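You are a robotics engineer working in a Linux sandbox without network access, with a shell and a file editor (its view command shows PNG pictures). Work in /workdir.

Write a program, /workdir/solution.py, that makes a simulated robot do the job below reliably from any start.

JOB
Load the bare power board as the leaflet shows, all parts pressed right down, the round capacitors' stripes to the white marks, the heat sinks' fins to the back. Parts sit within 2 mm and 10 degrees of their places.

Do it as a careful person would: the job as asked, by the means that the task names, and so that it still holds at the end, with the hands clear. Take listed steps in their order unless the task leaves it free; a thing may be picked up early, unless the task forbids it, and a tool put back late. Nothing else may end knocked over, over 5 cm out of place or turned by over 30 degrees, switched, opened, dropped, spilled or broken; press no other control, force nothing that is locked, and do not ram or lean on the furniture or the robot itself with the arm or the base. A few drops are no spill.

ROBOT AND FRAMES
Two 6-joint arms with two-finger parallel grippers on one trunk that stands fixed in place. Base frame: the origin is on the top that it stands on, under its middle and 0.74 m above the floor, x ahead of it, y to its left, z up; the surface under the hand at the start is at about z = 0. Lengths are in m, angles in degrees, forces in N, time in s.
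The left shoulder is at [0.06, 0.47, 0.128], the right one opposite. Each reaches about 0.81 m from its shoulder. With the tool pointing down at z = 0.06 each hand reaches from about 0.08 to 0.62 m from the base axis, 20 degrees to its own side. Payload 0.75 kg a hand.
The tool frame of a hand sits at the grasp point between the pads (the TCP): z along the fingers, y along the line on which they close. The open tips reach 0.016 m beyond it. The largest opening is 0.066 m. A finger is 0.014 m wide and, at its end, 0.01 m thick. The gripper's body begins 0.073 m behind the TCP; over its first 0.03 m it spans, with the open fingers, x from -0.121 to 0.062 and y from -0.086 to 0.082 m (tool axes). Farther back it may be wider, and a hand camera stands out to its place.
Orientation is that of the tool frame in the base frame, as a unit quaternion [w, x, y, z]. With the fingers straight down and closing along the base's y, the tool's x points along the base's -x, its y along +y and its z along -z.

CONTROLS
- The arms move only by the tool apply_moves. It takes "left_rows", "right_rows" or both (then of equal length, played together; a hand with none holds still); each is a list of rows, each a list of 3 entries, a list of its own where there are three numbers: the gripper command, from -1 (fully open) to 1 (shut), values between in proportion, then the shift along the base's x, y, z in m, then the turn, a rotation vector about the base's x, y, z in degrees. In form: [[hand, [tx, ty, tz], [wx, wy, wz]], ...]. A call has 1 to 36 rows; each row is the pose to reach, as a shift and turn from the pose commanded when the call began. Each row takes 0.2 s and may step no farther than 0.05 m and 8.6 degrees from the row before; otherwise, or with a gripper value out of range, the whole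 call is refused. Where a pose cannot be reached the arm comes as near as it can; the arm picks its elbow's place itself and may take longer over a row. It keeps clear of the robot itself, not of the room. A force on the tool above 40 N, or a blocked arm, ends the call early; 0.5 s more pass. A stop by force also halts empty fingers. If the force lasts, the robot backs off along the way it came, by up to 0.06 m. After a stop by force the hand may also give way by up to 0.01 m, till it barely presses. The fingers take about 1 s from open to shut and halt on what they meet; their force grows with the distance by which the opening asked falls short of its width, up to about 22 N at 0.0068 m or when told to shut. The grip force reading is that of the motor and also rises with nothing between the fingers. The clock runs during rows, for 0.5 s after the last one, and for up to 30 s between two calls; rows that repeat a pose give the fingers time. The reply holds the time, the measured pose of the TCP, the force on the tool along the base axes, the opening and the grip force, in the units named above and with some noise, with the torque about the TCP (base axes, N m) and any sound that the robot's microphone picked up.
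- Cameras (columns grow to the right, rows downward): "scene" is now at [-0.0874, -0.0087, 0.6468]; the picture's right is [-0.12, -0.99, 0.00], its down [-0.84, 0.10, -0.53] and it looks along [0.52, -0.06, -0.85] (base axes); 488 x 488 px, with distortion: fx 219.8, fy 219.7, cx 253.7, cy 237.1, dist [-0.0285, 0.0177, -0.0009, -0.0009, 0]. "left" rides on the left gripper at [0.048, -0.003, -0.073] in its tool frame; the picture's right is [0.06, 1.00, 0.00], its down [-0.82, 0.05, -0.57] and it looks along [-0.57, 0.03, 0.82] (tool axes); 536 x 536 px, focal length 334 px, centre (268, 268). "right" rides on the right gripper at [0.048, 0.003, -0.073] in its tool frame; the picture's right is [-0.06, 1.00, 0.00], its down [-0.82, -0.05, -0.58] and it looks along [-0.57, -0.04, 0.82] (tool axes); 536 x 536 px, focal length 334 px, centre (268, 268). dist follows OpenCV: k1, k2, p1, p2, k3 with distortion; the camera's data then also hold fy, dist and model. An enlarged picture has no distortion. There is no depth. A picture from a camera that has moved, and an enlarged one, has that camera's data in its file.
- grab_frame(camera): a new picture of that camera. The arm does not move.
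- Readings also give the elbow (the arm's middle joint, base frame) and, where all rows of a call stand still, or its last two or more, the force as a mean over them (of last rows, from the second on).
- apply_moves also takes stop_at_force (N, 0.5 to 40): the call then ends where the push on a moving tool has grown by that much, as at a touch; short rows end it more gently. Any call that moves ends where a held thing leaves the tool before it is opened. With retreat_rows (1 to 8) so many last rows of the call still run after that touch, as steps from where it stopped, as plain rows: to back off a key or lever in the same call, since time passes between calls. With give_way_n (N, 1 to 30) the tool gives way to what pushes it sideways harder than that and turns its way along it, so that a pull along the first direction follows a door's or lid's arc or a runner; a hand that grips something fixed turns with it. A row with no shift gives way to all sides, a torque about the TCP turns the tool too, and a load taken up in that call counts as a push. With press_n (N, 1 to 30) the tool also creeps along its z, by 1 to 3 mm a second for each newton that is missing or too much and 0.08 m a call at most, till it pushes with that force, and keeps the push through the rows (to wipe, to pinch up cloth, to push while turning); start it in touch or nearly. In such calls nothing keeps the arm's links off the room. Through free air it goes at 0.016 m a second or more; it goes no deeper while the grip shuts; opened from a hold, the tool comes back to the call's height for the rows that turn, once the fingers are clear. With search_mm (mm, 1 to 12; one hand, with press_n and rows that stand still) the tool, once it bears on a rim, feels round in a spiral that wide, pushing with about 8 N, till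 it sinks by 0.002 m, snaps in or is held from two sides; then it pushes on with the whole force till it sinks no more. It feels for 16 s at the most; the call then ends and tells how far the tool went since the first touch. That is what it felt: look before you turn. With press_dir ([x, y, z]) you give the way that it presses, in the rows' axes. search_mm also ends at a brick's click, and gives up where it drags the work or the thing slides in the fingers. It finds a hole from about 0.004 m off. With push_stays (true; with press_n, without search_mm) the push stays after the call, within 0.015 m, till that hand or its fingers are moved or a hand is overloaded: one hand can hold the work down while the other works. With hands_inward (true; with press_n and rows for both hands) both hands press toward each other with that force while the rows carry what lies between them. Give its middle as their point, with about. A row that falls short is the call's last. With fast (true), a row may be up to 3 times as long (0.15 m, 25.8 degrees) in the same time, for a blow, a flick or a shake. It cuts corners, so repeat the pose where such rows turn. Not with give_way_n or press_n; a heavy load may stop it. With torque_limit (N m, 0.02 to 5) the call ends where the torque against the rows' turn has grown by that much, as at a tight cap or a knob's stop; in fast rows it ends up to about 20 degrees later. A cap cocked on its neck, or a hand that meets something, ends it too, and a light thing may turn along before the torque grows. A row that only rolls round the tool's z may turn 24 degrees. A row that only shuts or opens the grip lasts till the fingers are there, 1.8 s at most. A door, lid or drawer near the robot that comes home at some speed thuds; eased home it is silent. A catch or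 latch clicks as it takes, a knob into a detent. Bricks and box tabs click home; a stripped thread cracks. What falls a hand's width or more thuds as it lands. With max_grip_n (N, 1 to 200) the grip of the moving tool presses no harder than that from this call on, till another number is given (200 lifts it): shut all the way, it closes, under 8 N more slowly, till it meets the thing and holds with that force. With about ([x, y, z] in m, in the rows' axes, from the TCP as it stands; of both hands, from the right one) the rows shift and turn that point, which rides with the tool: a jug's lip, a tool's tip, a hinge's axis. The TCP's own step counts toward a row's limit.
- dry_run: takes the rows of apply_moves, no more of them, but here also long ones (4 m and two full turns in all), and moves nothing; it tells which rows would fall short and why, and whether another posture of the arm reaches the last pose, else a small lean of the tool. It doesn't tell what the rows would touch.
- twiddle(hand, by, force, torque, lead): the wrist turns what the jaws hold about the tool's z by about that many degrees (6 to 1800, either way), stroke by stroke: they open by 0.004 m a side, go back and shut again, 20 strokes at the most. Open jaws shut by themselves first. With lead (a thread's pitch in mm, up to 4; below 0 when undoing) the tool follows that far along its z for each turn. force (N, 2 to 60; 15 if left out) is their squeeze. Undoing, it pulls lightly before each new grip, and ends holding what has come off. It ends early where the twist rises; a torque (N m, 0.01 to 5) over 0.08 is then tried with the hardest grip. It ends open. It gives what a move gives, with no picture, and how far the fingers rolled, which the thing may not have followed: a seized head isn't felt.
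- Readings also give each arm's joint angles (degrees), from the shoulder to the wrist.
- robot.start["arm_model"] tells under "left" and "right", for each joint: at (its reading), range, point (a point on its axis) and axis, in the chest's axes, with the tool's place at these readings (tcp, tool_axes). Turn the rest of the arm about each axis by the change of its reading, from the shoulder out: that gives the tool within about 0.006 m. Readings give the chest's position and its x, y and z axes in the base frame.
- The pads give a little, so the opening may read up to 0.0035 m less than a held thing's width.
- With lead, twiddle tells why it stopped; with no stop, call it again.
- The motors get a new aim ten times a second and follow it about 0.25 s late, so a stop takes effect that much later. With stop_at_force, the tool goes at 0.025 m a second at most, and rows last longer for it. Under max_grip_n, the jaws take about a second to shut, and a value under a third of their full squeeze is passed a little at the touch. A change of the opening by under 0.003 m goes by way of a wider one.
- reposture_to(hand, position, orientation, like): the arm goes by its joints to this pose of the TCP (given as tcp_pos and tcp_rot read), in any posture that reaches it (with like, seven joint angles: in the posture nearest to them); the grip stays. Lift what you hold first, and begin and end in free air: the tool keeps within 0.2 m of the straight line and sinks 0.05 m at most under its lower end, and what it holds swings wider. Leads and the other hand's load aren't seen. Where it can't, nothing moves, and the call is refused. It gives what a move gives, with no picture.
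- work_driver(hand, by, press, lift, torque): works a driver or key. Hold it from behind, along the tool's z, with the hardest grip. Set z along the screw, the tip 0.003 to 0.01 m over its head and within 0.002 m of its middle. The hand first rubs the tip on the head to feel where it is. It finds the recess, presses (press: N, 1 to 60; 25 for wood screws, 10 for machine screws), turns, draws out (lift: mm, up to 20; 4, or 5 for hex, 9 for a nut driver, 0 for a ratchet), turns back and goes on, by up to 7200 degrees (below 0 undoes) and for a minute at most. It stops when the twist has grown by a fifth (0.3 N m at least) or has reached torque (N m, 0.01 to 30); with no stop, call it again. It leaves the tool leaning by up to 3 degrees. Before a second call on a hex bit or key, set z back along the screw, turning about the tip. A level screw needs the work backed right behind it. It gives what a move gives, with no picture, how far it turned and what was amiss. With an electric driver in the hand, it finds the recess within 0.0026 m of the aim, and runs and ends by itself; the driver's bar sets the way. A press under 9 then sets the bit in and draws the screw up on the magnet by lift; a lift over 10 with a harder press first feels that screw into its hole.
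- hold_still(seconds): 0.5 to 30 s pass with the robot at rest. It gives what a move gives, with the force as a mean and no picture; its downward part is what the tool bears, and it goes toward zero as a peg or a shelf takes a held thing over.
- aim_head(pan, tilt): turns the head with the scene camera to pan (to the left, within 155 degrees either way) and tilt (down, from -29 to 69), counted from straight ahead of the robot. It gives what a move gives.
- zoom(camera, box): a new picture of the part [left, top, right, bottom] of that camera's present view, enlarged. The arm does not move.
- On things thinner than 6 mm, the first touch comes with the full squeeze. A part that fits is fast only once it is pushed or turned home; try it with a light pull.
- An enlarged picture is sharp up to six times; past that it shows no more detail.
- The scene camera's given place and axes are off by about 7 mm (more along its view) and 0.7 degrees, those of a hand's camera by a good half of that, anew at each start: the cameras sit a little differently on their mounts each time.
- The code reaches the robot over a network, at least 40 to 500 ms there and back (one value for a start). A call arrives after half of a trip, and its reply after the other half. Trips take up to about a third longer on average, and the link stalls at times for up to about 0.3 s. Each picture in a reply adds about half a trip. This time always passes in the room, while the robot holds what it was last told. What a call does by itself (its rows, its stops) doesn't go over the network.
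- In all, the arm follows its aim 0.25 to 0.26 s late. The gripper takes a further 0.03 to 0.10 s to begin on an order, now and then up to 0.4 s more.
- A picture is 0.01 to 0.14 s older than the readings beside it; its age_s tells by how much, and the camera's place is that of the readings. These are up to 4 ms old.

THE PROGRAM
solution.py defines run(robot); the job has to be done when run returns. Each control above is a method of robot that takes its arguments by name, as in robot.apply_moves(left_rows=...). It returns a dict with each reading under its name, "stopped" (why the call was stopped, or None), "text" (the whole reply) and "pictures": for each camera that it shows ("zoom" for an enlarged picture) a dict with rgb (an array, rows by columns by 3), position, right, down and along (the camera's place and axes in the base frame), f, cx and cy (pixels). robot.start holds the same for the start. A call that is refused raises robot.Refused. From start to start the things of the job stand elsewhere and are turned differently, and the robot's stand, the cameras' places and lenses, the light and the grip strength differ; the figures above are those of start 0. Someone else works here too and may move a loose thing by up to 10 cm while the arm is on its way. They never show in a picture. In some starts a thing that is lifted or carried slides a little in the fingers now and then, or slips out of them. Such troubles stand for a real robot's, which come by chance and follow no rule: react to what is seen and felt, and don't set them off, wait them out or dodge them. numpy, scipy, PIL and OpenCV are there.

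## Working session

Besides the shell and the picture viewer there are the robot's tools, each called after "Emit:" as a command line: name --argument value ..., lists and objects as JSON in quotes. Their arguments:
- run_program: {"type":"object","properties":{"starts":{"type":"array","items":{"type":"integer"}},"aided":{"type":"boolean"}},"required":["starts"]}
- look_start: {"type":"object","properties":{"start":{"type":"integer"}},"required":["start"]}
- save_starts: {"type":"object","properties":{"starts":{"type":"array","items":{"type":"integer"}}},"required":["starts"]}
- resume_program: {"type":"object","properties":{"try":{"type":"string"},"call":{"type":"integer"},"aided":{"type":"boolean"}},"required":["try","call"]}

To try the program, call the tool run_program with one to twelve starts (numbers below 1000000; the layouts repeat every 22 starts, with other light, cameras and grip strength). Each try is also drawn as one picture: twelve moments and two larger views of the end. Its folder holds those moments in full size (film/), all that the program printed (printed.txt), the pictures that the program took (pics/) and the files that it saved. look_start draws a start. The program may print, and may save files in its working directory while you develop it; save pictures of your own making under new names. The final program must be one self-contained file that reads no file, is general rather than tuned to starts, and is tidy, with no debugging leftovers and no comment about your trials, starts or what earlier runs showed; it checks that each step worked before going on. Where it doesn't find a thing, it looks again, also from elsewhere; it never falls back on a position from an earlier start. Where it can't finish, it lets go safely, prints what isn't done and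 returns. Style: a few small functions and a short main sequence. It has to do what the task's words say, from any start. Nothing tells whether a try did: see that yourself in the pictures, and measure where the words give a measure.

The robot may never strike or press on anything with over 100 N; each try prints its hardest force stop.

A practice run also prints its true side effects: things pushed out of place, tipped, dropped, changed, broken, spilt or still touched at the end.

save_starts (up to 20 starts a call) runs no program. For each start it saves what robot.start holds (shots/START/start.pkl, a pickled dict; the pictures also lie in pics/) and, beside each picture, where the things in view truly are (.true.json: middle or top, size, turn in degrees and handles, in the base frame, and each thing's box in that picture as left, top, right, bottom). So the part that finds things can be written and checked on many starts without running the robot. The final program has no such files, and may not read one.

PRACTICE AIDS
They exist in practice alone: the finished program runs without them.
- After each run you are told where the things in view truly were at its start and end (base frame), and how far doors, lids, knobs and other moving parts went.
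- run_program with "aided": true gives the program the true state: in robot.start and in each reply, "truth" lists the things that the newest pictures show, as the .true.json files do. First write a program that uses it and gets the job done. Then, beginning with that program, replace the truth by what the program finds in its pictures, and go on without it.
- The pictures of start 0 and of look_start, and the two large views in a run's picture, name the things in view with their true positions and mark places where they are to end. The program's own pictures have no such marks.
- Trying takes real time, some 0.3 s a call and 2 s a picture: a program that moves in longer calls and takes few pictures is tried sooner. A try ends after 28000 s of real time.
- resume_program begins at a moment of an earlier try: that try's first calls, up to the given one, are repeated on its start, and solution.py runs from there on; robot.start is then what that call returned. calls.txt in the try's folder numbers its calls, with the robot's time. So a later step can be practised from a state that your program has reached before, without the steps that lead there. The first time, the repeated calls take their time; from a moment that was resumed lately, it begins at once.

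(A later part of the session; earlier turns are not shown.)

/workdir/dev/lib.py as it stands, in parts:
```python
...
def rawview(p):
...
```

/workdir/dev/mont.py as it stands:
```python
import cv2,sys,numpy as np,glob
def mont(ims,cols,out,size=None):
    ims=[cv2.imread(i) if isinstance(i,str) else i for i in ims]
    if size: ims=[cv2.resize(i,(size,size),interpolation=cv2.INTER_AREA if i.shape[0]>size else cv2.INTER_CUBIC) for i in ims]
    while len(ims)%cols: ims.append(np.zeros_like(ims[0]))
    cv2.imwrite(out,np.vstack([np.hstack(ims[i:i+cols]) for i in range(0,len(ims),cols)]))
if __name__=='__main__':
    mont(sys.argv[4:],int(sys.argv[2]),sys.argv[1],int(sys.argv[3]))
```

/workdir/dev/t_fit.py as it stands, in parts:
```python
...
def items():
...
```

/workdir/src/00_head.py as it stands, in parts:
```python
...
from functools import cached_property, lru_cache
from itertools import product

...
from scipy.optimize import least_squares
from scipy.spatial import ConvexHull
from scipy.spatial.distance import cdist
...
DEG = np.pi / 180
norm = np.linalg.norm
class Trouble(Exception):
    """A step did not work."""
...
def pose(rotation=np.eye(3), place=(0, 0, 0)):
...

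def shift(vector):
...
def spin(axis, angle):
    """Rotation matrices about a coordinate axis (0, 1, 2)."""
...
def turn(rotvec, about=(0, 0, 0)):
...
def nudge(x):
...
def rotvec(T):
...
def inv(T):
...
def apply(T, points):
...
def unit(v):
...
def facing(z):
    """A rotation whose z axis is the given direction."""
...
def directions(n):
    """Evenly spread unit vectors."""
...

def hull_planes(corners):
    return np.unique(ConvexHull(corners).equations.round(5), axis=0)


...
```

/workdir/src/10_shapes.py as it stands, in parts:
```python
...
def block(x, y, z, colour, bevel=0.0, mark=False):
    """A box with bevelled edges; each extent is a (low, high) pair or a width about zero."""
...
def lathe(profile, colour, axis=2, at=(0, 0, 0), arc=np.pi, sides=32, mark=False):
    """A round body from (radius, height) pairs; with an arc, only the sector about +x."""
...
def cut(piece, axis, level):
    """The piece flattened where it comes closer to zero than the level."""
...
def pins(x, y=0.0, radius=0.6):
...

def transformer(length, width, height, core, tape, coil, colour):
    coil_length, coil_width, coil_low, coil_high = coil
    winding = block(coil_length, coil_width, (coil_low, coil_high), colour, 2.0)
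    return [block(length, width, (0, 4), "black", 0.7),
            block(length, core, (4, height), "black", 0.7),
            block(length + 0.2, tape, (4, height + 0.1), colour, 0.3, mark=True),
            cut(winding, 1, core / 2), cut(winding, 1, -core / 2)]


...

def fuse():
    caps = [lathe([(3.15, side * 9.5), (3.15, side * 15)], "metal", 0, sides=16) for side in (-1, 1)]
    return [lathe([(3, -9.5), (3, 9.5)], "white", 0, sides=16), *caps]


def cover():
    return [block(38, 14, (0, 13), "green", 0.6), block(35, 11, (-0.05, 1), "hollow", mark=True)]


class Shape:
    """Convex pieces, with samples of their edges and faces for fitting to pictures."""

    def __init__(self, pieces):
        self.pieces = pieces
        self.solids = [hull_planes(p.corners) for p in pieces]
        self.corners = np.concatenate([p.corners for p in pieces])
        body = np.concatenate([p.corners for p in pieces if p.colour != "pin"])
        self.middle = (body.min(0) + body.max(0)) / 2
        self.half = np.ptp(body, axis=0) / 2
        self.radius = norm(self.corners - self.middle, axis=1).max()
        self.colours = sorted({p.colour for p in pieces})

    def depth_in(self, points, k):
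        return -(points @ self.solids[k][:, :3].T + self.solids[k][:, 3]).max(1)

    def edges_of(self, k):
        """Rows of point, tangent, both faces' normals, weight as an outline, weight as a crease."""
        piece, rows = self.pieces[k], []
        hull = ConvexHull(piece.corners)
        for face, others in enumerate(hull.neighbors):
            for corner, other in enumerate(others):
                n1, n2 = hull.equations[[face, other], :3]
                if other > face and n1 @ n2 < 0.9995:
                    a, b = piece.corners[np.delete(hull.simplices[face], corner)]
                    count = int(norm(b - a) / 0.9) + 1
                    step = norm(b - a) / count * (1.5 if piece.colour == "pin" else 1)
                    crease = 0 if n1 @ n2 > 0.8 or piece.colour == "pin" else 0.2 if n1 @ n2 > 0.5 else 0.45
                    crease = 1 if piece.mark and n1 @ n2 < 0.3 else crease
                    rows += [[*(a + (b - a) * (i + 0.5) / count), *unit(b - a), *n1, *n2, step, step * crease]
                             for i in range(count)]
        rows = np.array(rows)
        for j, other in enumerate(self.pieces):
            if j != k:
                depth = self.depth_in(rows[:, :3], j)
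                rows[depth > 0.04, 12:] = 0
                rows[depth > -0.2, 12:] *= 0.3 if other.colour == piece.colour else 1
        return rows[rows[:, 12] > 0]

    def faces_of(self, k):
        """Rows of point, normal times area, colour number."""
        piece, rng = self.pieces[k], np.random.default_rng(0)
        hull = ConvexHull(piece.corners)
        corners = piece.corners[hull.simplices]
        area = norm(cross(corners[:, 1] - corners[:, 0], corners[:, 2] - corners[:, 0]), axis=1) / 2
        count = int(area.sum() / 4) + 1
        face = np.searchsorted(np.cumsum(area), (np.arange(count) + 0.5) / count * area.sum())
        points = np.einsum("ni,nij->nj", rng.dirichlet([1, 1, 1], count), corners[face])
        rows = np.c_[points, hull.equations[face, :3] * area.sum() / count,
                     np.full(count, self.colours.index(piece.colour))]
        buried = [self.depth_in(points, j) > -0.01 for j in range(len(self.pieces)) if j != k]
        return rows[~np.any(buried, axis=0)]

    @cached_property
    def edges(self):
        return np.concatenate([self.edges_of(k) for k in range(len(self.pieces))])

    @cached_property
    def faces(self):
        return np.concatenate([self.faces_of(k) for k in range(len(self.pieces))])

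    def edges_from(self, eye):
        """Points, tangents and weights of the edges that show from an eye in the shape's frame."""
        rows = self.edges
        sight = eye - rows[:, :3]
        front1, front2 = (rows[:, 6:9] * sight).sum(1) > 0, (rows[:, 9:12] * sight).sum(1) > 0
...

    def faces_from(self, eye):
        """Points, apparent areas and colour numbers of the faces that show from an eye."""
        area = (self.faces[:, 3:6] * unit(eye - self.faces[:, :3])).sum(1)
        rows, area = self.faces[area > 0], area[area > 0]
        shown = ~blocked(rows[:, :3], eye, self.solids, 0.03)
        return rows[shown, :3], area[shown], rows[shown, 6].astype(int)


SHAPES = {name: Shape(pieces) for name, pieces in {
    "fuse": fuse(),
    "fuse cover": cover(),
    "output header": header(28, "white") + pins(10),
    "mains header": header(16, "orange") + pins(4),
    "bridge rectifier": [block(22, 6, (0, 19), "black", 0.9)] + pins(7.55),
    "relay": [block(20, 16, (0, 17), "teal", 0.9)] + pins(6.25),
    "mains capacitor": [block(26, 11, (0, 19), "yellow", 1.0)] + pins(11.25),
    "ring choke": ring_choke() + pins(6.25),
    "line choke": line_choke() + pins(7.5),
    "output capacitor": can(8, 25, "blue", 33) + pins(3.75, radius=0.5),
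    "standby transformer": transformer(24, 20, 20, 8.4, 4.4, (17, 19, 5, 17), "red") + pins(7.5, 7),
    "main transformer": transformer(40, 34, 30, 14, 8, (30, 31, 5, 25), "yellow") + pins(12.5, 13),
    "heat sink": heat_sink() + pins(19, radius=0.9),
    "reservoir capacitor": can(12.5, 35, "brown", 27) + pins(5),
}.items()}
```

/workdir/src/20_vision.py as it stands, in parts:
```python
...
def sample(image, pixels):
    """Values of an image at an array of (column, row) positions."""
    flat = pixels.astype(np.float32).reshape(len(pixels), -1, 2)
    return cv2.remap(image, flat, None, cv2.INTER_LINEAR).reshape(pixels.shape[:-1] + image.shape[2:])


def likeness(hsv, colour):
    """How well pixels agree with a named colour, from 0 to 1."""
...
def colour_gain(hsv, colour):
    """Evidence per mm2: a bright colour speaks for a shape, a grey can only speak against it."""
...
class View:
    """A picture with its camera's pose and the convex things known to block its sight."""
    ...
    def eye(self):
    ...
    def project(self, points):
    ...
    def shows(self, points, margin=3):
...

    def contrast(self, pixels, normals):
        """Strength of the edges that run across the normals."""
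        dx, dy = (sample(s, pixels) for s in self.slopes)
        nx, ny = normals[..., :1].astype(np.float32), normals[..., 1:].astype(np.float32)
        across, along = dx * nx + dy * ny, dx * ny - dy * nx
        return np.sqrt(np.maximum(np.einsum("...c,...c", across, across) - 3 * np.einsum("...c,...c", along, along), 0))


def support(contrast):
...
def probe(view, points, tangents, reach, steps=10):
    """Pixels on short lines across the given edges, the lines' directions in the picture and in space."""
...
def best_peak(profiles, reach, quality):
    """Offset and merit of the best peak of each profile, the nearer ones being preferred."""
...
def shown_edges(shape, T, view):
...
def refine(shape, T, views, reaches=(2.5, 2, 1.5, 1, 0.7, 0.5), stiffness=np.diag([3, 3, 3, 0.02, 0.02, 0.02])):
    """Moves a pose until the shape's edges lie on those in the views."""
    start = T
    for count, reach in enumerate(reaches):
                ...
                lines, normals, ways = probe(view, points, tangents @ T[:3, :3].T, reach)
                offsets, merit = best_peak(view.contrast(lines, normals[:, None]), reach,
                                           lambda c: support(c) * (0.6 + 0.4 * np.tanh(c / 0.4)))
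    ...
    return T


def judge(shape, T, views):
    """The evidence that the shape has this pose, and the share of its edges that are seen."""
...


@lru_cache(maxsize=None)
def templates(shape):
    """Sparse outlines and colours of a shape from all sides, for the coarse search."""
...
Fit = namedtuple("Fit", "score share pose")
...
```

View /tmp/a.png

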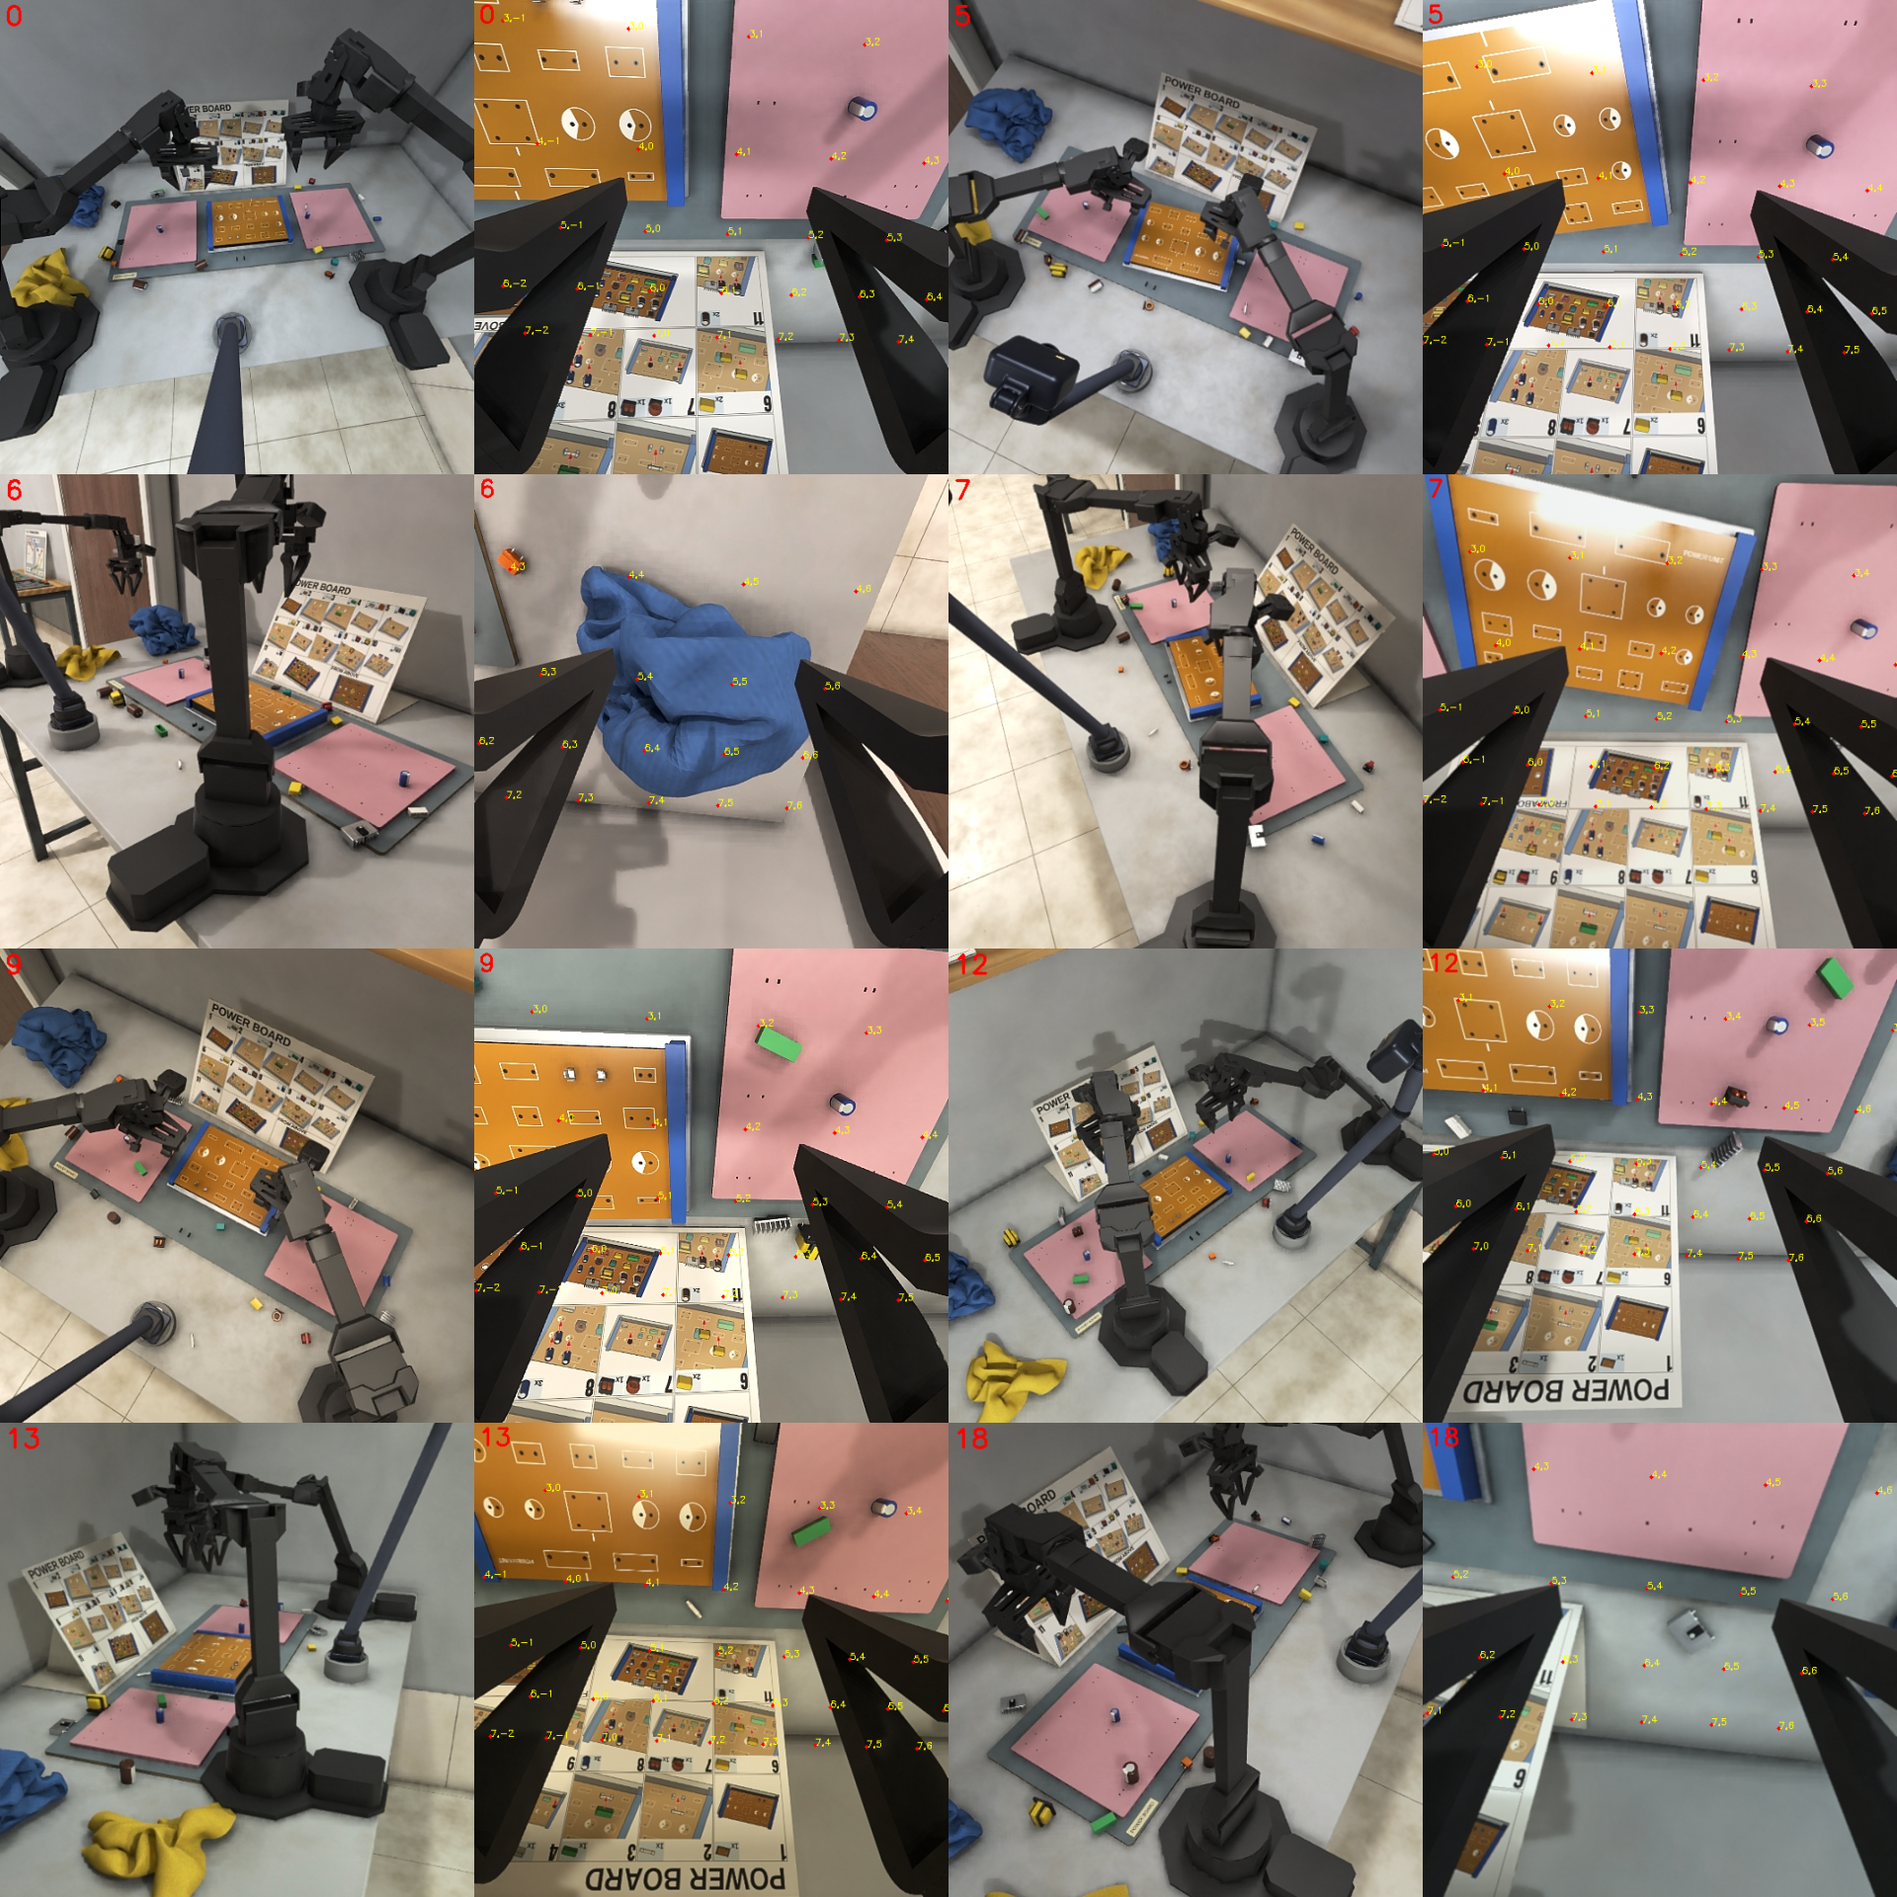

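```bash
cd /workdir && python3 - <<'E'
s=open('src/00_head.py').read()
s=s[:s.index("def hull_planes")]+'''class Solid:
    """The convex hull of some points."""

    def __init__(self, corners, planes=None):
        if planes is None:
            hull = ConvexHull(corners)
            corners, planes = hull.points[hull.vertices], np.unique(hull.equations.round(5), axis=0)
        self.corners, self.planes = corners, planes

    def at(self, T):
        return Solid(apply(T, self.corners), self.planes @ inv(T))

    def distance(self, points):
        """A lower bound of each point's distance, negative inside."""
        return (self.planes[:, :3] @ points.T + self.planes[:, 3:]).max(0)


def box(x, y, z):
    return Solid(np.array(list(product(x, y, z)), float))


def clearance(points, solids, enough=20.0):
    """The distance of each point from the nearest solid, as far as it is less than enough."""
    flat = np.ascontiguousarray(points.reshape(-1, 3).T, np.float32)
    result = np.full(flat.shape[1], enough, np.float32)
    least, most = flat.min(1, initial=1e9), flat.max(1, initial=-1e9)
    for solid in solids:
        low, high = solid.corners.min(0) - enough, solid.corners.max(0) + enough
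        if (low < most).all() and (high > least).all():
            near = np.flatnonzero(((flat > np.float32(low)[:, None]) & (flat < np.float32(high)[:, None])).all(0))
            result[near] = np.minimum(result[near], solid.distance(flat[:, near].T))
    return result.reshape(points.shape[:-1])


def blocked(points, eye, solids, slack=0.0):
    """Which points are hidden from the eye by the solids."""
    planes = np.concatenate([s.planes for s in solids]).astype(np.float32)
    first = np.cumsum([0] + [len(s.planes) for s in solids[:-1]])
    here = planes[:, :3] @ points.T.astype(np.float32) + (planes[:, 3:] + slack)
    rate = (planes[:, :3] @ eye + planes[:, 3] + slack).astype(np.float32)[:, None] - here
    t = -here / np.where(rate == 0, 1e-9, rate)
    enter = np.maximum.reduceat(np.where(rate < 0, t, 0), first).clip(0)
    leave = np.minimum.reduceat(np.where(rate >= 0, t, 1), first).clip(None, 1)
    return (enter < leave).any(0)
'''
open('src/00_head.py','w').write(s)

s=open('src/10_shapes.py').read()
a=s.index("def transformer"); b=s.index("def fuse()")
s=s[:a]+'''def transformer(base, core, tape, coil, colour):
    winding = block(*coil, colour, 2.0)
    (length, thickness, height), foot = core, base[2][1]
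    return [block(*base, "black", 0.7), block(length - 0.2, thickness, (foot, height - 0.1), "black", 1.0),
            block(length, tape, (foot + 1, height), colour, 0.3, mark=True),
            cut(winding, 1, thickness / 2), cut(winding, 1, -thickness / 2)]


def line_choke():
    profile = [(1.2, 5), (4.1, 7.8), (4.1, 19), (2.6, 21.5)]
    coils = [cut(lathe(profile, "copper", at=(x, side * 4.4, 0), sides=16), 1, side * 3.7)
             for x in (-5.1, 5.1) for side in (-1, 1)]
    return [block(26, 18, (0, 4), "black", 0.7), block(26, 7.4, (4, 25), "black", 1.0), *coils]


def ring_choke():
    middle = (0, 0, 15)
    return [block(22.4, 14, (0, 3), "black", 0.7),
            lathe([(9, -5.5), (11, -3.8), (12, -1.3), (12, 1.3), (11, 3.8), (9, 5.5)], "copper", 1, middle),
            lathe([(4.5, -5.6), (4.5, 5.6)], "hollow", 1, middle, sides=8)]


def heat_sink():
    fins = [block((x - 0.65, x + 0.65), (1.5, 10.5), (0, 30), "metal") for x in np.linspace(-22.35, 22.35, 8)]
    return [block(46, 3, (0, 30), "metal"), *fins, block(10, (-6, -1.5), (0.3, 16), "black", 0.5),
            lathe([(2.3, -6.6), (2.3, -6)], "metal", 1, (0, 0, 12), sides=16, mark=True)]


'''+s[b:]
s=s.replace('transformer(24, 20, 20, 8.4, 4.4, (17, 19, 5, 17), "red") + pins(7.5, 7)','transformer((21.6, 20, (0, 3.2)), (24, 8.8, 20), 5.2, (16, 17.6, (4, 16.6)), "red")\n    + pins(7.5, 7)')
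s=s.replace('transformer(40, 34, 30, 14, 8, (30, 31, 5, 25), "yellow") + pins(12.5, 13)','transformer((36, 34, (0, 3.5)), (40, 15, 30), 9.2, (27, 30, (4, 25.5)), "yellow")\n    + pins(12.5, 13)')
s=s.replace('block(38, 14, (0, 13), "green", 0.6), block(35, 11, (-0.05, 1)','block(39, 15, (0, 13), "green", 0.4), block(36, 12, (-0.05, 1)')
s=s.replace("self.solids = [hull_planes(p.corners) for p in pieces]","self.solids = [Solid(p.corners) for p in pieces]")
s=s.replace('''if p.colour != "pin"])
        self.middle''','''if p.colour != "pin" and not p.mark])
        self.middle''')
s=s.replace('''    def depth_in(self, points, k):
        return -(points @ self.solids[k][:, :3].T + self.solids[k][:, 3]).max(1)

''','')
s=s.replace("depth = self.depth_in(rows[:, :3], j)","depth = -self.solids[j].distance(rows[:, :3])")
s=s.replace("buried = [self.depth_in(points, j) > -0.01 for j in range(len(self.pieces)) if j != k]","buried = [solid.distance(points) < 0.01 for j, solid in enumerate(self.solids) if j != k]")
s=s.replace('''        self.colours = sorted({p.colour for p in pieces})
''','''        self.colours = sorted({p.colour for p in pieces})
        self.hull = wrap(self.corners)
''')
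s=s.replace('''class Shape:''','''def wrap(points):
    """A solid of at most 26 faces around the points."""
    normals = unit(np.array([n for n in product((-1, 0, 1), repeat=3) if any(n)], float))
    planes = np.c_[normals, -(points @ normals.T).max(0)]
    return Solid(HalfspaceIntersection(planes, points.mean(0)).intersections, planes)


class Shape:''')
s=s.replace('''    def faces_from(self, eye):''','''    @staticmethod
    def signal(view, lines, normals):
        return view.contrast(lines, normals[:, None])

    def faces_from(self, eye):''')
open('src/10_shapes.py','w').write(s)
s=open('src/00_head.py').read().replace("from scipy.spatial import ConvexHull","from scipy.spatial import ConvexHull, HalfspaceIntersection")
open('src/00_head.py','w').write(s)

s=open('src/20_vision.py').read()
s=s.replace("best_peak(view.contrast(lines, normals[:, None]), reach,","best_peak(shape.signal(view, lines, normals), reach,")
a=s.index("def judge"); b=s.index("@lru_cache(maxsize=None)\ndef templates")
s=s[:a]+'''def edge_merit(shape, T, view, reach=0.55):
    """The shape's edge points that should show in a view, their weights and how clearly they do."""
    points, tangents, weights = shown_edges(shape, T, view)
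    if not len(points):
        return points, weights, weights
    lines, normals, _ = probe(view, apply(T, points), tangents @ T[:3, :3].T, reach, 5)
    return points, weights, best_peak(shape.signal(view, lines, normals), reach, support)[1]


def judge(shape, T, views):
    """The evidence that the shape has this pose, and the share of its edges that are seen."""
    score, found, total = 0.0, 0.0, 1e-6
    for view in views:
        _, weights, merit = edge_merit(shape, T, view)
        score, found, total = score + weights @ (merit - 0.35), found + weights @ merit, total + weights.sum()
        points, areas, colours = shape.faces_from(apply(inv(T), view.eye))
        points = apply(T, points)
        areas = areas * view.shows(points)
        column, row = view.project(points).round().astype(int).clip(0, len(view.rgb) - 1).T
        hsv = view.hsv[row, column]
        score += sum(areas[colours == k] @ colour_gain(hsv[colours == k], c) for k, c in enumerate(shape.colours))
    return score, found / total


'''+s[b:]
s=s.replace('''    def contrast(self, pixels, normals):''','''    @cached_property
    def paleness(self):
        return cv2.GaussianBlur(np.log(self.rgb[..., 2].astype(np.float32) + 25), (0, 0), 0.7)

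    def contrast(self, pixels, normals):''')
open('src/20_vision.py','w').write(s)
E
cat > src/25_board.py <<'E'
# ---------------------------------------------------------------- the board

BOARD_TOP = 37.5
Slot = namedtuple("Slot", "name x y z", defaults=[0.0])
SLOTS = [Slot("fuse", -58, -69, 5.5), Slot("fuse cover", -58, -69),
         Slot("output header", 98, -69), Slot("mains header", -106, -69),
         Slot("bridge rectifier", -100, 64), Slot("relay", 2, -30),
         Slot("mains capacitor", -48, -30), Slot("mains capacitor", -2, -69),
         Slot("ring choke", 52, -30), Slot("line choke", -98, -30),
         Slot("output capacitor", 60, 17), Slot("output capacitor", 100, 17), Slot("output capacitor", 100, -30),
         Slot("standby transformer", 45, -69), Slot("main transformer", 6, 17),
         Slot("heat sink", -37, 64), Slot("heat sink", 38, 64),
         Slot("reservoir capacitor", -100, 17), Slot("reservoir capacitor", -52, 17)]
CANS = ("output capacitor", "reservoir capacitor")
HOLDER = [box((-127, 127), (-100, 100), (-38, 0)),
          box((-146, -122), (-100, 100), (-38, 8)), box((122, 146), (-100, 100), (-38, 8))]


class Print:
    """The white outlines on the board, in the board's frame: x to its right, y to its back."""
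    middle = np.zeros(3)

    def __init__(self):
        rows = []
        for slot in SLOTS[2:]:
            shape = SHAPES[slot.name]
            centre, (a, b) = np.r_[shape.middle[:2] + slot[1:3], 0], shape.half[:2] + 0.7
            if slot.name in CANS:
                angles = np.arange(85 * DEG, 275 * DEG, 2 / a)
                rows += [np.r_[centre + a * R[:, 0], R[:, 1]] for R in spin(2, angles)]
            else:
                for along, across, length, offset in ((X, Y, a, b), (Y, X, b, a)):
                    rows += [np.r_[centre + t * along + side * offset * across, along]
                             for side in (-1, 1) for t in np.linspace(2 - length, length - 2, int(length))]
        self.points, self.tangents = np.hsplit(np.array(rows), 2)

    def edges_from(self, eye):
        return self.points, self.tangents, np.full(len(self.points), 2.0)

    @staticmethod
    def signal(view, lines, normals):
        """How much paler each pixel is than both its sides."""
        side = normals[:, None] * max(2.0, view.focal / (view.eye[2] - BOARD_TOP) * 0.9)
        flanks = np.maximum(sample(view.paleness, lines + side), sample(view.paleness, lines - side))
        return np.maximum(sample(view.paleness, lines) - flanks, 0)


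PRINT = Print()
LOOSE = np.diag([1, 1, 1, 1e-3, 1e-3, 1e-3])
LEVEL = np.diag([1e9, 1e9, 1, 0.01, 0.01, 1e6])


def fit_print(T, view, reaches, stiffness):
    T = refine(PRINT, T, [view], reaches, stiffness)
    _, weights, merit = edge_merit(PRINT, T, view, 0.8)
    return Fit(weights @ (merit - 0.3), weights @ merit / (weights.sum() + 1), T)


def search_print(view, centre, span, headings, stiffness=LOOSE):
    """The board's pose, sought within a span about a centre and at the given headings."""
    ticks = np.arange(-span - 150, span + 150, 0.5)
    grid = np.stack([*np.meshgrid(ticks + centre[0], ticks + centre[1]), np.full((len(ticks),) * 2, BOARD_TOP)], -1)
    pixels = view.project(grid)
    flat = cv2.morphologyEx(sample(view.paleness, pixels), cv2.MORPH_TOPHAT, np.ones((7, 7)))
    hsv = sample(view.hsv, pixels[::4, ::4])
    lines = cv2.resize(support(flat / 3), hsv.shape[:2], interpolation=cv2.INTER_AREA)
    lines *= cv2.blur(likeness(hsv, "board"), (7, 7)) + 0.1
    lines = cv2.GaussianBlur(lines, (0, 0), 1) - cv2.GaussianBlur(lines, (0, 0), 4)
    peaks = []
    for heading, scale in product(headings, (0.93, 1, 1.07)):
        template = np.zeros((150, 150), np.float32)
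        column, row, _ = (PRINT.points @ spin(2, heading).T * scale / 2 + 75).round().astype(int).clip(0, 149).T
        np.add.at(template, (row, column), 1)
        _, score, _, place = cv2.minMaxLoc(cv2.matchTemplate(lines, template, cv2.TM_CCORR))
        middle = np.r_[centre[:2] + 2 * np.array(place) - span, BOARD_TOP]
        peaks.append((score, pose(spin(2, heading), view.eye + (middle - view.eye) / scale)))
    fits = [fit_print(T, view, (8, 8, 6, 5, 4, 3, 2, 1.5, 1, 1), LOOSE)
            for _, T in sorted(peaks, key=lambda peak: -peak[0])[:4]]
    return max(fits, key=lambda fit: fit.score)
E
cat > src/30_arm.py <<'E'
# ---------------------------------------------------------------- one arm

SHOULDERS = {"left": (60, 470, 128.35), "right": (60, -470, 128.35)}
UPPER_ARM, FOREARM, HAND = np.array([59.55, 0, 300]), 300.0, 200.0
LOWEST = np.array([-165, -95, 10, -165, 14, -165]) * DEG
HIGHEST = np.array([165, 66, 170, 165, 121, 165]) * DEG
GIVE = np.array([0.14, 0.13, 0.13, 1.0, 0.9, 1.0]) * DEG / 1000
FRICTION = np.array([0.1, 0.75, 0.4, 0.15, 0.2, 0.15]) * DEG
TIP, WIDEST = 16.0, 66.0


def chain(q):
    """The poses of upper arm, forearm and tool, from the shoulder."""
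    waist = spin(2, q[..., 0])
    upper = waist @ spin(1, q[..., 1])
    fore = waist @ spin(1, q[..., 1] + q[..., 2] - np.pi / 2)
    tool = fore @ spin(0, q[..., 3]) @ spin(1, q[..., 4]) @ spin(0, q[..., 5]) @ spin(1, np.pi / 2)
    elbow = upper @ UPPER_ARM
    return pose(upper), pose(fore, elbow), pose(tool, elbow + FOREARM * fore[..., 0] + HAND * tool[..., 2])


def angles_for(T):
    """Joint angles for tool poses given from the shoulder."""
    wrist, upper = T[..., :3, 3] - HAND * T[..., :3, 2], norm(UPPER_ARM)
    reach, crook = norm(wrist, axis=-1), np.arctan2(UPPER_ARM[0], UPPER_ARM[2])
    waist = np.arctan2(wrist[..., 1], wrist[..., 0])
    raised = np.arccos(np.clip((upper ** 2 + reach ** 2 - FOREARM ** 2) / (2 * upper * reach), -1, 1))
    shoulder = np.arccos(wrist[..., 2] / reach) - raised - crook
    elbow = np.arccos(np.clip((reach ** 2 - upper ** 2 - FOREARM ** 2) / (2 * upper * FOREARM), -1, 1)) + crook
    fore = spin(2, waist) @ spin(1, shoulder + elbow - np.pi / 2)
    N = np.swapaxes(fore, -1, -2) @ T[..., :3, :3] @ spin(1, -np.pi / 2)
    return np.stack([waist, shoulder, elbow, np.arctan2(N[..., 1, 0], -N[..., 2, 0]),
                     np.arccos(np.clip(N[..., 0, 0], -1, 1)), np.arctan2(N[..., 0, 1], N[..., 0, 2])], -1)


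def leeway(q):
    """How far joint angles are from their limits; the elbow keeps clear of the stretched arm."""
    return np.minimum(q - LOWEST - [0, 0, 22 * DEG, 0, 0, 0], HIGHEST - q).min(-1)


def give(q, push=np.zeros(3)):
    """How far the joints' aims must lead them to bear the arm's weight and a push of the tool (N)."""
    def energy(angles):
        _, fore, tool = chain(angles)
        weights = 8.8 * fore[..., 2, 3] + 3.7 * apply(fore, FOREARM * X)[..., 2]
        return weights + 9.3 * apply(tool, (-15, 0, -125))[..., 2] + tool[..., :3, 3] @ push

    return GIVE * (energy(q[..., None, :] + 1e-5 * np.eye(6)) - energy(q[..., None, :])) / 1e-5


def finger_ring(side, width, depth):
    """The corners of a finger's cross-section at a distance from its tip."""
    inner, outer = width / 2 + 0.1 * depth, width / 2 + 1.7 + 0.48 * min(depth, 70)
    back, front = -5.4 - 0.356 * min(depth, 70), 5.4 + 0.287 * min(depth, 70)
    return np.array([(x, side * y, TIP - depth) for x, y in
                     ((back, inner), (front, inner), (front, outer), (back, outer))])


@lru_cache(maxsize=None)
def fingers(width):
    return [Solid(np.concatenate([finger_ring(side, width, d) for d in (0, 70, 89)])) for side in (-1, 1)]


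PALM = [box((-22, 22), (-86, 86), (-103, -73)), box((-40, 40), (-40, 40), (-225, -100)),
        box((20, 72), (-18, 18), (-110, -64)), box((-122, -20), (-32, 32), (-158, -86))]
PALM_POINTS = np.concatenate([
    list(product(*[np.linspace(a, b, int((b - a) / 35) + 2) for a, b in zip(s.corners.min(0), s.corners.max(0))]))
    for s in PALM])
LIMBS = [box((-40, 75), (-45, 45), (0, 330)), box((-35, 300), (-35, 35), (-35, 35))]
LIMB_POINTS = [np.array(list(product((-40, 75), (-45, 45), np.linspace(130, 330, 5)))),
               np.array(list(product(np.linspace(-35, 300, 8), (-35, 35), (-35, 35))))]


@lru_cache(maxsize=None)
def hand_points(width):
    """Points on the outside of a hand with this opening, closest together at the finger tips."""
    rings = np.array([finger_ring(side, width, d) for side in (-1, 1)
                      for d in (0, 3, 6, 10, 14, 19, 25, 32, 40, 50, 60, 72)])
    between = [rings[:, a] * t + rings[:, b] * (1 - t) for a, b, t in
               ((0, 1, 0.5), (2, 3, 1 / 3), (2, 3, 2 / 3), (1, 2, 0.5), (3, 0, 0.5))]
    return np.concatenate([rings.reshape(-1, 3), *between, PALM_POINTS])


def hand_solids(width):
    return fingers(width) + PALM


def camera_pose(picture):
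    axes = Rotation.from_matrix(np.stack([picture[k] for k in ("right", "down", "along")], 1))
    return pose(axes.as_matrix(), 1000 * picture["position"])


class Arm:
    """What is known of an arm: its readings, its commanded pose, its errors and what it holds."""

    def __init__(self, name, start):
        self.name, self.shoulder = name, shift(SHOULDERS[name])
        self.read(start)
        self.given_mount = inv(self.nominal(self.q)) @ camera_pose(start["pictures"][name])
        self.set_errors(np.zeros(18))
        self.aim, self.lag = self.nominal(self.q + 0.6 * give(self.q)), np.zeros(6)
        self.opening, self.load = WIDEST, None

    def read(self, reply):
        angles = np.delete(reply[f"{self.name}_joint angles"], 2) * DEG
        T = self.nominal(angles * (-1, 1, 1, -1, 1, -1) if self.name == "left" else angles)
        T[:3, 3] = 1000 * np.array(reply[f"{self.name}_tcp_pos"])
        self.q = self.nominal_angles(T)
        self.width = 1000 * reply[f"{self.name}_gripper_width"]
        self.force = np.array(reply[f"{self.name}_contact_force"])

    def set_errors(self, errors):
        """Six joint offsets, then small moves of the camera's mount and of the arm's foot."""
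        self.errors, self.offsets = errors, errors[:6]
        self.mount = self.given_mount @ nudge(errors[6:12])
        self.foot = self.shoulder @ nudge(errors[12:])

    def nominal(self, q):
        return self.shoulder @ chain(q)[2]

    def nominal_angles(self, T):
        return angles_for(inv(self.shoulder) @ T)

    def tool(self, q=None):
        """Where the tool truly is at these joint readings."""
        return self.foot @ chain((self.q if q is None else q) + self.offsets)[2]

    def solve(self, T):
        return angles_for(inv(self.foot) @ T) - self.offsets

    @property
    def gap(self):
        return round(self.width if self.load else self.opening)

    def points(self, q):
        """Points on the outside of the arm and its load."""
        upper, fore, tool = (self.foot @ T for T in chain(q + self.offsets))
        load = [apply(tool @ self.load.pose, self.load.shape.hull.corners)] if self.load else []
        return np.concatenate([apply(upper, LIMB_POINTS[0]), apply(fore, LIMB_POINTS[1]),
                               apply(tool, hand_points(self.gap)), *load], -2)

    def solids(self, q=None, with_load=True):
        upper, fore, tool = (self.foot @ T for T in chain((self.q if q is None else q) + self.offsets))
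        load = [self.load.shape.hull.at(tool @ self.load.pose)] if self.load and with_load else []
        return [LIMBS[0].at(upper), LIMBS[1].at(fore), *[s.at(tool) for s in hand_solids(self.gap)], *load]

    def rows_along(self, path, push=np.zeros(3), fine=False):
        """Commanded poses that lead the joints along a path, against weight and friction."""
        ahead = np.diff(path, axis=0, prepend=[self.q])
        lags, lag = [], self.lag
        for step in ahead:
            lag = np.where(abs(step) > 0.08 * DEG, np.sign(step) * FRICTION, lag)
            lags.append(lag)
        aims = path + give(path, push) + lags
        if fine:
            aims += self.nominal_angles(self.aim) - (self.q + give(self.q) + self.lag)
        return self.nominal(aims), lag
E
cat > src/35_rig.py <<'E'
# ---------------------------------------------------------------- moving and looking

FIXTURES = [box((-2000, 2000), (-2000, 2000), (-500, 0)), box((-60, 60), (-60, 60), (0, 70)),
            box((-120, 30), (-30, 30), (0, 900)),
            *[box((-160, 165), (y - 105, y + 105), (0, 30)) for y in (-470, 470)],
            *[box((-10, 130), (y - 70, y + 70), (0, 165)) for y in (-470, 470)]]
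DOWNWARD = spin(1, np.pi)


def spaced(arm, waypoints):
    """Joint angles along waypoints in equal steps of about one row each."""
    corners = np.array([arm.q, *waypoints])
    fine = np.concatenate([np.linspace(a, b, 25) for a, b in zip(corners, corners[1:])])
    T = arm.nominal(fine)
    steps = np.maximum(norm(np.diff(T[:, :3, 3], axis=0), axis=1) / 40, norm(rotvec(T[1:] @ inv(T[:-1])), axis=1) / (7 * DEG))
    return fine, np.r_[0, np.cumsum(np.maximum(steps, abs(np.diff(fine, axis=0)).max(1) / (12 * DEG)))]


def eased(count):
    """Shares of a way at each row, starting and ending gently."""
    speeds = np.minimum(1, np.minimum(np.arange(1, count + 1), np.arange(count, 0, -1)) / 2.5)
    return np.cumsum(speeds) / speeds.sum()


class Rig:
    """The robot's two arms and cameras."""

    def __init__(self, robot):
        self.robot = robot
        self.arms = [Arm(name, robot.start) for name in SHOULDERS]
        self.heard = ""

    def other(self, arm):
        return self.arms[arm is self.arms[0]]

    def send(self, poses, **options):
        """One call that plays commanded poses; tells whether it ran to its end."""
        rows = {f"{arm.name}_rows": [[1 - 2 * arm.opening / WIDEST, ((T[:3, 3] - arm.aim[:3, 3]) / 1000).tolist(),
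                                      (rotvec(T @ inv(arm.aim)) / DEG).tolist()] for T in Ts]
                for arm, Ts in poses.items()}
        reply = self.robot.apply_moves(**rows, **options)
        self.heard += reply["text"]
        for arm in self.arms:
            arm.read(reply)
        for arm, Ts in poses.items():
            arm.aim = arm.nominal(arm.q + give(arm.q)) if reply["stopped"] else Ts[-1]
        if reply["stopped"]:
            print("stopped:", reply["stopped"])
        return not reply["stopped"]

    def play(self, poses, **options):
        """Plays commanded poses, with more rows put in where a step is too long."""
        tracks = [np.array([arm.aim, *Ts]) for arm, Ts in poses.items()]
        rows = []
        for a, b in zip(np.stack(tracks, 1), np.stack(tracks, 1)[1:]):
            spins, shifts = rotvec(b @ inv(a)), (b - a)[:, :3, 3]
            count = int(max(norm(spins, axis=1).max() / (8.5 * DEG), norm(shifts, axis=1).max() / 49)) + 1
            rows += [pose(Rotation.from_rotvec(spins * t).as_matrix() @ a[:, :3, :3], a[:, :3, 3] + shifts * t)
                     for t in np.arange(1, count + 1) / count]
        for chunk in np.array_split(np.array(rows), (len(rows) + 35) // 36):
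            if not self.send(dict(zip(poses, np.swapaxes(chunk, 0, 1))), **options):
                raise Trouble("a move was stopped")

    def follow(self, routes, slow=1.0):
        """Leads arms through their joint waypoints together."""
        ways = {arm: spaced(arm, waypoints) for arm, waypoints in routes.items()}
        shares = eased(int(slow * max(length[-1] for _, length in ways.values()) + 2.5))
        poses, starts = {}, {arm: arm.q for arm in routes}
        for arm, (fine, length) in ways.items():
            path = np.stack([np.interp(shares * length[-1], length, column) for column in fine.T], 1)
            poses[arm], arm.lag = arm.rows_along(path)
        self.play(poses)
        for arm in routes:
            if abs(arm.q - starts[arm]).min() > 2 * DEG:
                aim = arm.nominal_angles(arm.aim)
                arm.aim = arm.nominal(aim + 0.4 * (arm.q + give(arm.q) + arm.lag - aim))
            if norm(arm.tool()[:3, 3] - arm.tool(routes[arm][-1])[:3, 3]) > 25:
                raise Trouble(f"the {arm.name} arm did not arrive")

    def step(self, arm, T, push=np.zeros(3), pace=12.0):
        """A short straight move of the tool, reckoned from where it is."""
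        here, before, aim = arm.tool(), arm.q, arm.nominal_angles(arm.aim)
        spin_by, shift_by = rotvec(T @ inv(here)), (T - here)[:3, 3]
        count = int(max(norm(shift_by) / pace, norm(spin_by) / (4 * DEG))) + 1
        line = [shift(shift_by * t) @ turn(spin_by * t, here[:3, 3]) @ here for t in np.arange(1, count + 1) / count]
        poses, _ = arm.rows_along(arm.solve(np.array(line)), push, fine=True)
        self.play({arm: poses})
        moved, asked = arm.q - before, arm.nominal_angles(arm.aim) - aim
        arm.lag = np.where((abs(moved) > 0.1 * DEG) & (moved * asked > 0), np.sign(moved) * FRICTION,
                           np.clip(arm.lag + asked, -FRICTION, FRICTION))

    def settle(self, arm, T, within=0.8, tries=5, point=TIP * Z):
        """Steps until a point of the tool is near its place in the given pose."""
        for _ in range(tries):
            if norm(apply(arm.tool(), point) - apply(T, point)) < within:
                break
            self.step(arm, T)

    def grip(self, arm, opening):
        arm.opening = float(np.clip(opening, 0, WIDEST))
        self.play({arm: [arm.aim] * 2})

    def look(self, arm, at=None, span=70.0):
        """A picture of the arm's camera; about a point, it is enlarged to show a span of mm."""
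        if at is None:
            picture = self.robot.grab_frame(camera=arm.name)["pictures"][arm.name]
            given = camera_pose(picture)
        else:
            whole = self.robot.start["pictures"][arm.name]
            size, local = len(whole["rgb"]), apply(inv(arm.tool() @ arm.mount), at)
            half = np.clip(whole["f"] * span / local[2], size / 6, size - 2) / 2
            centre = np.clip(whole["f"] * local[:2] / local[2] + size / 2, half, size - half)
            picture = self.robot.zoom(camera=arm.name, box=np.r_[centre - half, centre + half].tolist())
            picture = picture["pictures"]["zoom"]
            given = camera_pose(picture)
        arm.q = arm.nominal_angles(given @ inv(arm.given_mount))
        screens = [s.at(arm.tool()) for s in fingers(round(arm.width))] + self.other(arm).solids(with_load=False)
        return View(picture["rgb"], picture["f"], (picture["cx"] - 0.5, picture["cy"] - 0.5),
                    arm.tool() @ arm.mount, screens)


def free_along(arm, waypoints, solids, margin):
    """Whether the way keeps its margin, or as much of it as its two ends have."""
    fine, length = spaced(arm, waypoints)
    at = np.linspace(0, length[-1], int(length[-1] * 2.5) + 3)
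    path = np.stack([np.interp(at, length, column) for column in fine.T], 1)
    room = clearance(arm.points(path), solids, margin + 1).min(1)
    needed = np.minimum(margin, np.minimum(room[0] + 4 * at, room[-1] + 4 * at[::-1]) - 1)
    return (room >= needed).all()


def route(arm, goal, solids, margin=18):
    """Joint waypoints to a goal, by way of raised or drawn-in poses if the direct way is not free."""
    def detours(q):
        T = arm.tool(q)
        back = -T[:3, 2]
        moves = [60 * Z, 50 * back, 130 * Z, 60 * back + 80 * Z, 200 * Z]
        options = [arm.solve(shift(move) @ T) for move in moves]
        options += [q + np.array([0, -a, b, 0, 0, 0]) * DEG for a, b in ((12, 0), (25, 5), (40, 30))]
        return [[]] + [[v] for v in options if leeway(v) > -5 * DEG and abs(v - q).max() < 60 * DEG]

    middle = [[], [np.r_[(arm.q[0] + goal[0]) / 2, -25 * DEG, 90 * DEG, (arm.q[3:] + goal[3:]) / 2]]]
    ways = [a + m + b + [goal] for m in middle for a in detours(arm.q) for b in detours(goal)]
    ways.sort(key=lambda way: norm(np.diff([arm.q, *way], axis=0) * (3, 3, 2, 1, 1, 1), axis=1).sum())
    for way in ways:
        if free_along(arm, way, solids, margin):
            return way
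    return None


def effort(arm, q):
    """About how many seconds the way to these joint angles takes."""
    return norm((q - arm.q) * (2.2, 2.2, 1.5, 1.3, 1.3, 1.3), axis=-1)


def viewpoints(arm, target, distances, sights, solids, margin=15):
    """Free joint angles from which the camera sees a target above its fingers, and their lines of sight."""
    cameras = np.array([pose(facing(sight), target - distance * sight) for distance in distances for sight in sights])
    rolls = pose(spin(2, np.arange(12) * np.pi / 6) @ spin(0, -8 * DEG))
    cameras = (cameras[:, None] @ rolls).reshape(-1, 4, 4)
    q = arm.solve(cameras @ inv(arm.mount))
    good = np.flatnonzero(leeway(q) > 0)
    good = good[clearance(arm.points(q[good]), solids, margin + 1).min(1, initial=99) > margin]
    return q[good], unit(target - cameras[good, :3, 3])


def downward_sights(steepest, count=200):
    return np.array([-Z] + [s for s in directions(count) if -s[2] > np.cos(steepest * DEG)])
E
cat > src/40_calibrate.py <<'E'
# ---------------------------------------------------------------- calibrating on the board's print

ERROR_SPREAD = np.r_[np.array([0.7, 0.7, 0.7, 3, 3, 3, 0.4, 0.4, 0.4]) * DEG, 4, 4, 4,
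                     np.array([0.3, 0.3, 0.05]) * DEG, 5, 5, 4]
Sighting = namedtuple("Sighting", "arm q points rays")


def board_pose(x, y, heading):
    return pose(spin(2, heading), (x, y, BOARD_TOP))


def heading_of(T):
    return np.arctan2(T[1, 0], T[0, 0])


def sighting(arm, view, fit):
    points, _, merit = edge_merit(PRINT, fit.pose, view, 0.8)
    points = points[merit > 0.5]
    points = points[::len(points) // 16 + 1]
    return Sighting(arm, arm.q, points, unit(apply(inv(view.camera) @ fit.pose, points)))


def fit_errors(arms, sightings, board):
    """Sets the arms' errors to agree with the sightings; gives the board's pose and each one's misfit."""
    def misfits(x):
        for arm, errors in zip(arms, x[3:].reshape(2, -1)):
            arm.set_errors(errors * ERROR_SPREAD)
        T = board_pose(x[0], x[1], x[2] / 100)
        return [(unit(apply(inv(s.arm.tool(s.q) @ s.arm.mount) @ T, s.points)) - s.rays) / 0.003 for s in sightings]

    start = np.r_[board[:2, 3], 100 * heading_of(board), *[arm.errors / ERROR_SPREAD for arm in arms]]
    x = least_squares(lambda x: np.r_[np.concatenate(misfits(x)).ravel(), x[3:]], start, method="lm").x
    return board_pose(x[0], x[1], x[2] / 100), [norm(m, axis=1).mean() for m in misfits(x)]


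def varied(candidates, taken, count, start):
    """Joint angles that differ most from each other, in a short order."""
    weights, chosen = np.array([2, 2, 2, 1.3, 1.6, 0.6]), []
    for _ in range(count):
        chosen.append(candidates[cdist(candidates * weights, (taken + chosen) * weights).min(1).argmax()])
    tours = np.array([[start, *order] for order in permutations(chosen)])
    return list(tours[norm(np.diff(tours, axis=1), axis=2).sum(1).argmin(), 1:])
E
sed -i 's/from itertools import product/from itertools import permutations, product/' src/00_head.py
cd dev && cat > t_board.py <<'E'
from lib import *
for s in(1,8,16):
    L=pickle.load(open(f'../runs/008_start{s}/log.pkl','rb')); out=[]; t=time.process_time()
    for e in L:
        if e['tag']!='cal': continue
        v=rawview(e['pic']); f=search_print(v,np.array([350,15,0]),40,(np.arange(-9,10,3)-90)*DEG); out.append(f"{f.score:.0f}/{f.share:.2f}")
    print(s,' '.join(out),(time.process_time()-t)/len(out))
for s in range(0,20,2):
    v=rawview(pickle.load(open(f'../shots/{s}/start.pkl','rb'))['pictures']['left']); t=time.process_time()
    f=search_print(v,np.array([350,0,0]),260,np.arange(0,360,4)*DEG); print(s,f"{f.score:.0f}/{f.share:.2f}",f.pose[:3,3],np.degrees(heading_of(f.pose)).round(),round(time.process_time()-t,1))
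E
python3 t_board.py; python3 t_fit.py heat choke transf
```

```text
1 566/0.96 774/0.93 566/0.76 618/0.81 666/0.93 468/0.82 482/0.89 329/0.83 522/0.85 494/0.82 548/0.86 385/0.83 597/0.92 587/0.95 653/0.85 703/0.93 647/0.86 550/0.86 440/0.74 570/0.76 541/0.80 647/0.82 500/0.72 695/0.90 557/0.77 657/0.88 532/0.80 0.3527780977407407
8 529/0.96 690/0.90 628/0.83 619/0.84 665/0.97 451/0.78 546/0.90 397/0.85 560/0.89 499/0.80 537/0.83 437/0.89 589/0.92 570/0.96 667/0.87 705/0.93 616/0.84 575/0.89 444/0.75 622/0.80 578/0.84 693/0.86 519/0.74 698/0.92 567/0.79 678/0.88 596/0.86 0.4376572081481482
16 427/0.96 629/0.89 621/0.85 504/0.82 562/0.97 452/0.79 545/0.89 424/0.86 523/0.90 418/0.77 536/0.83 443/0.90 569/0.92 551/0.97 669/0.89 644/0.93 624/0.86 541/0.90 384/0.77 636/0.81 548/0.81 721/0.88 521/0.78 691/0.91 510/0.79 649/0.87 546/0.79 0.4193123105555556
0 422/0.88 [353.11 -94.42  36.96] -89.0 3.3
2 557/0.83 [345.51  23.57  41.68] -91.0 1.1
4 609/0.86 [348.9   97.79  37.49] -93.0 1.7
6 -113/0.06 [444.03 269.88  57.88] -163.0 1.2
8 614/0.87 [350.12  12.39  29.4 ] -94.0 2.1
10 527/0.78 [358.19  14.29  28.23] -91.0 2.2
12 439/0.84 [295.56 149.72  47.1 ] -91.0 2.2
14 199/0.87 [355.46 114.63  37.17] -88.0 1.9
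16 477/0.80 [337.5  21.5  42.7] -90.0 1.5
18 -77/0.11 [565.74 158.22  56.38] -45.0 1.2
ring choke 9/13 46 0.53 t111/93 d6 1.1
```

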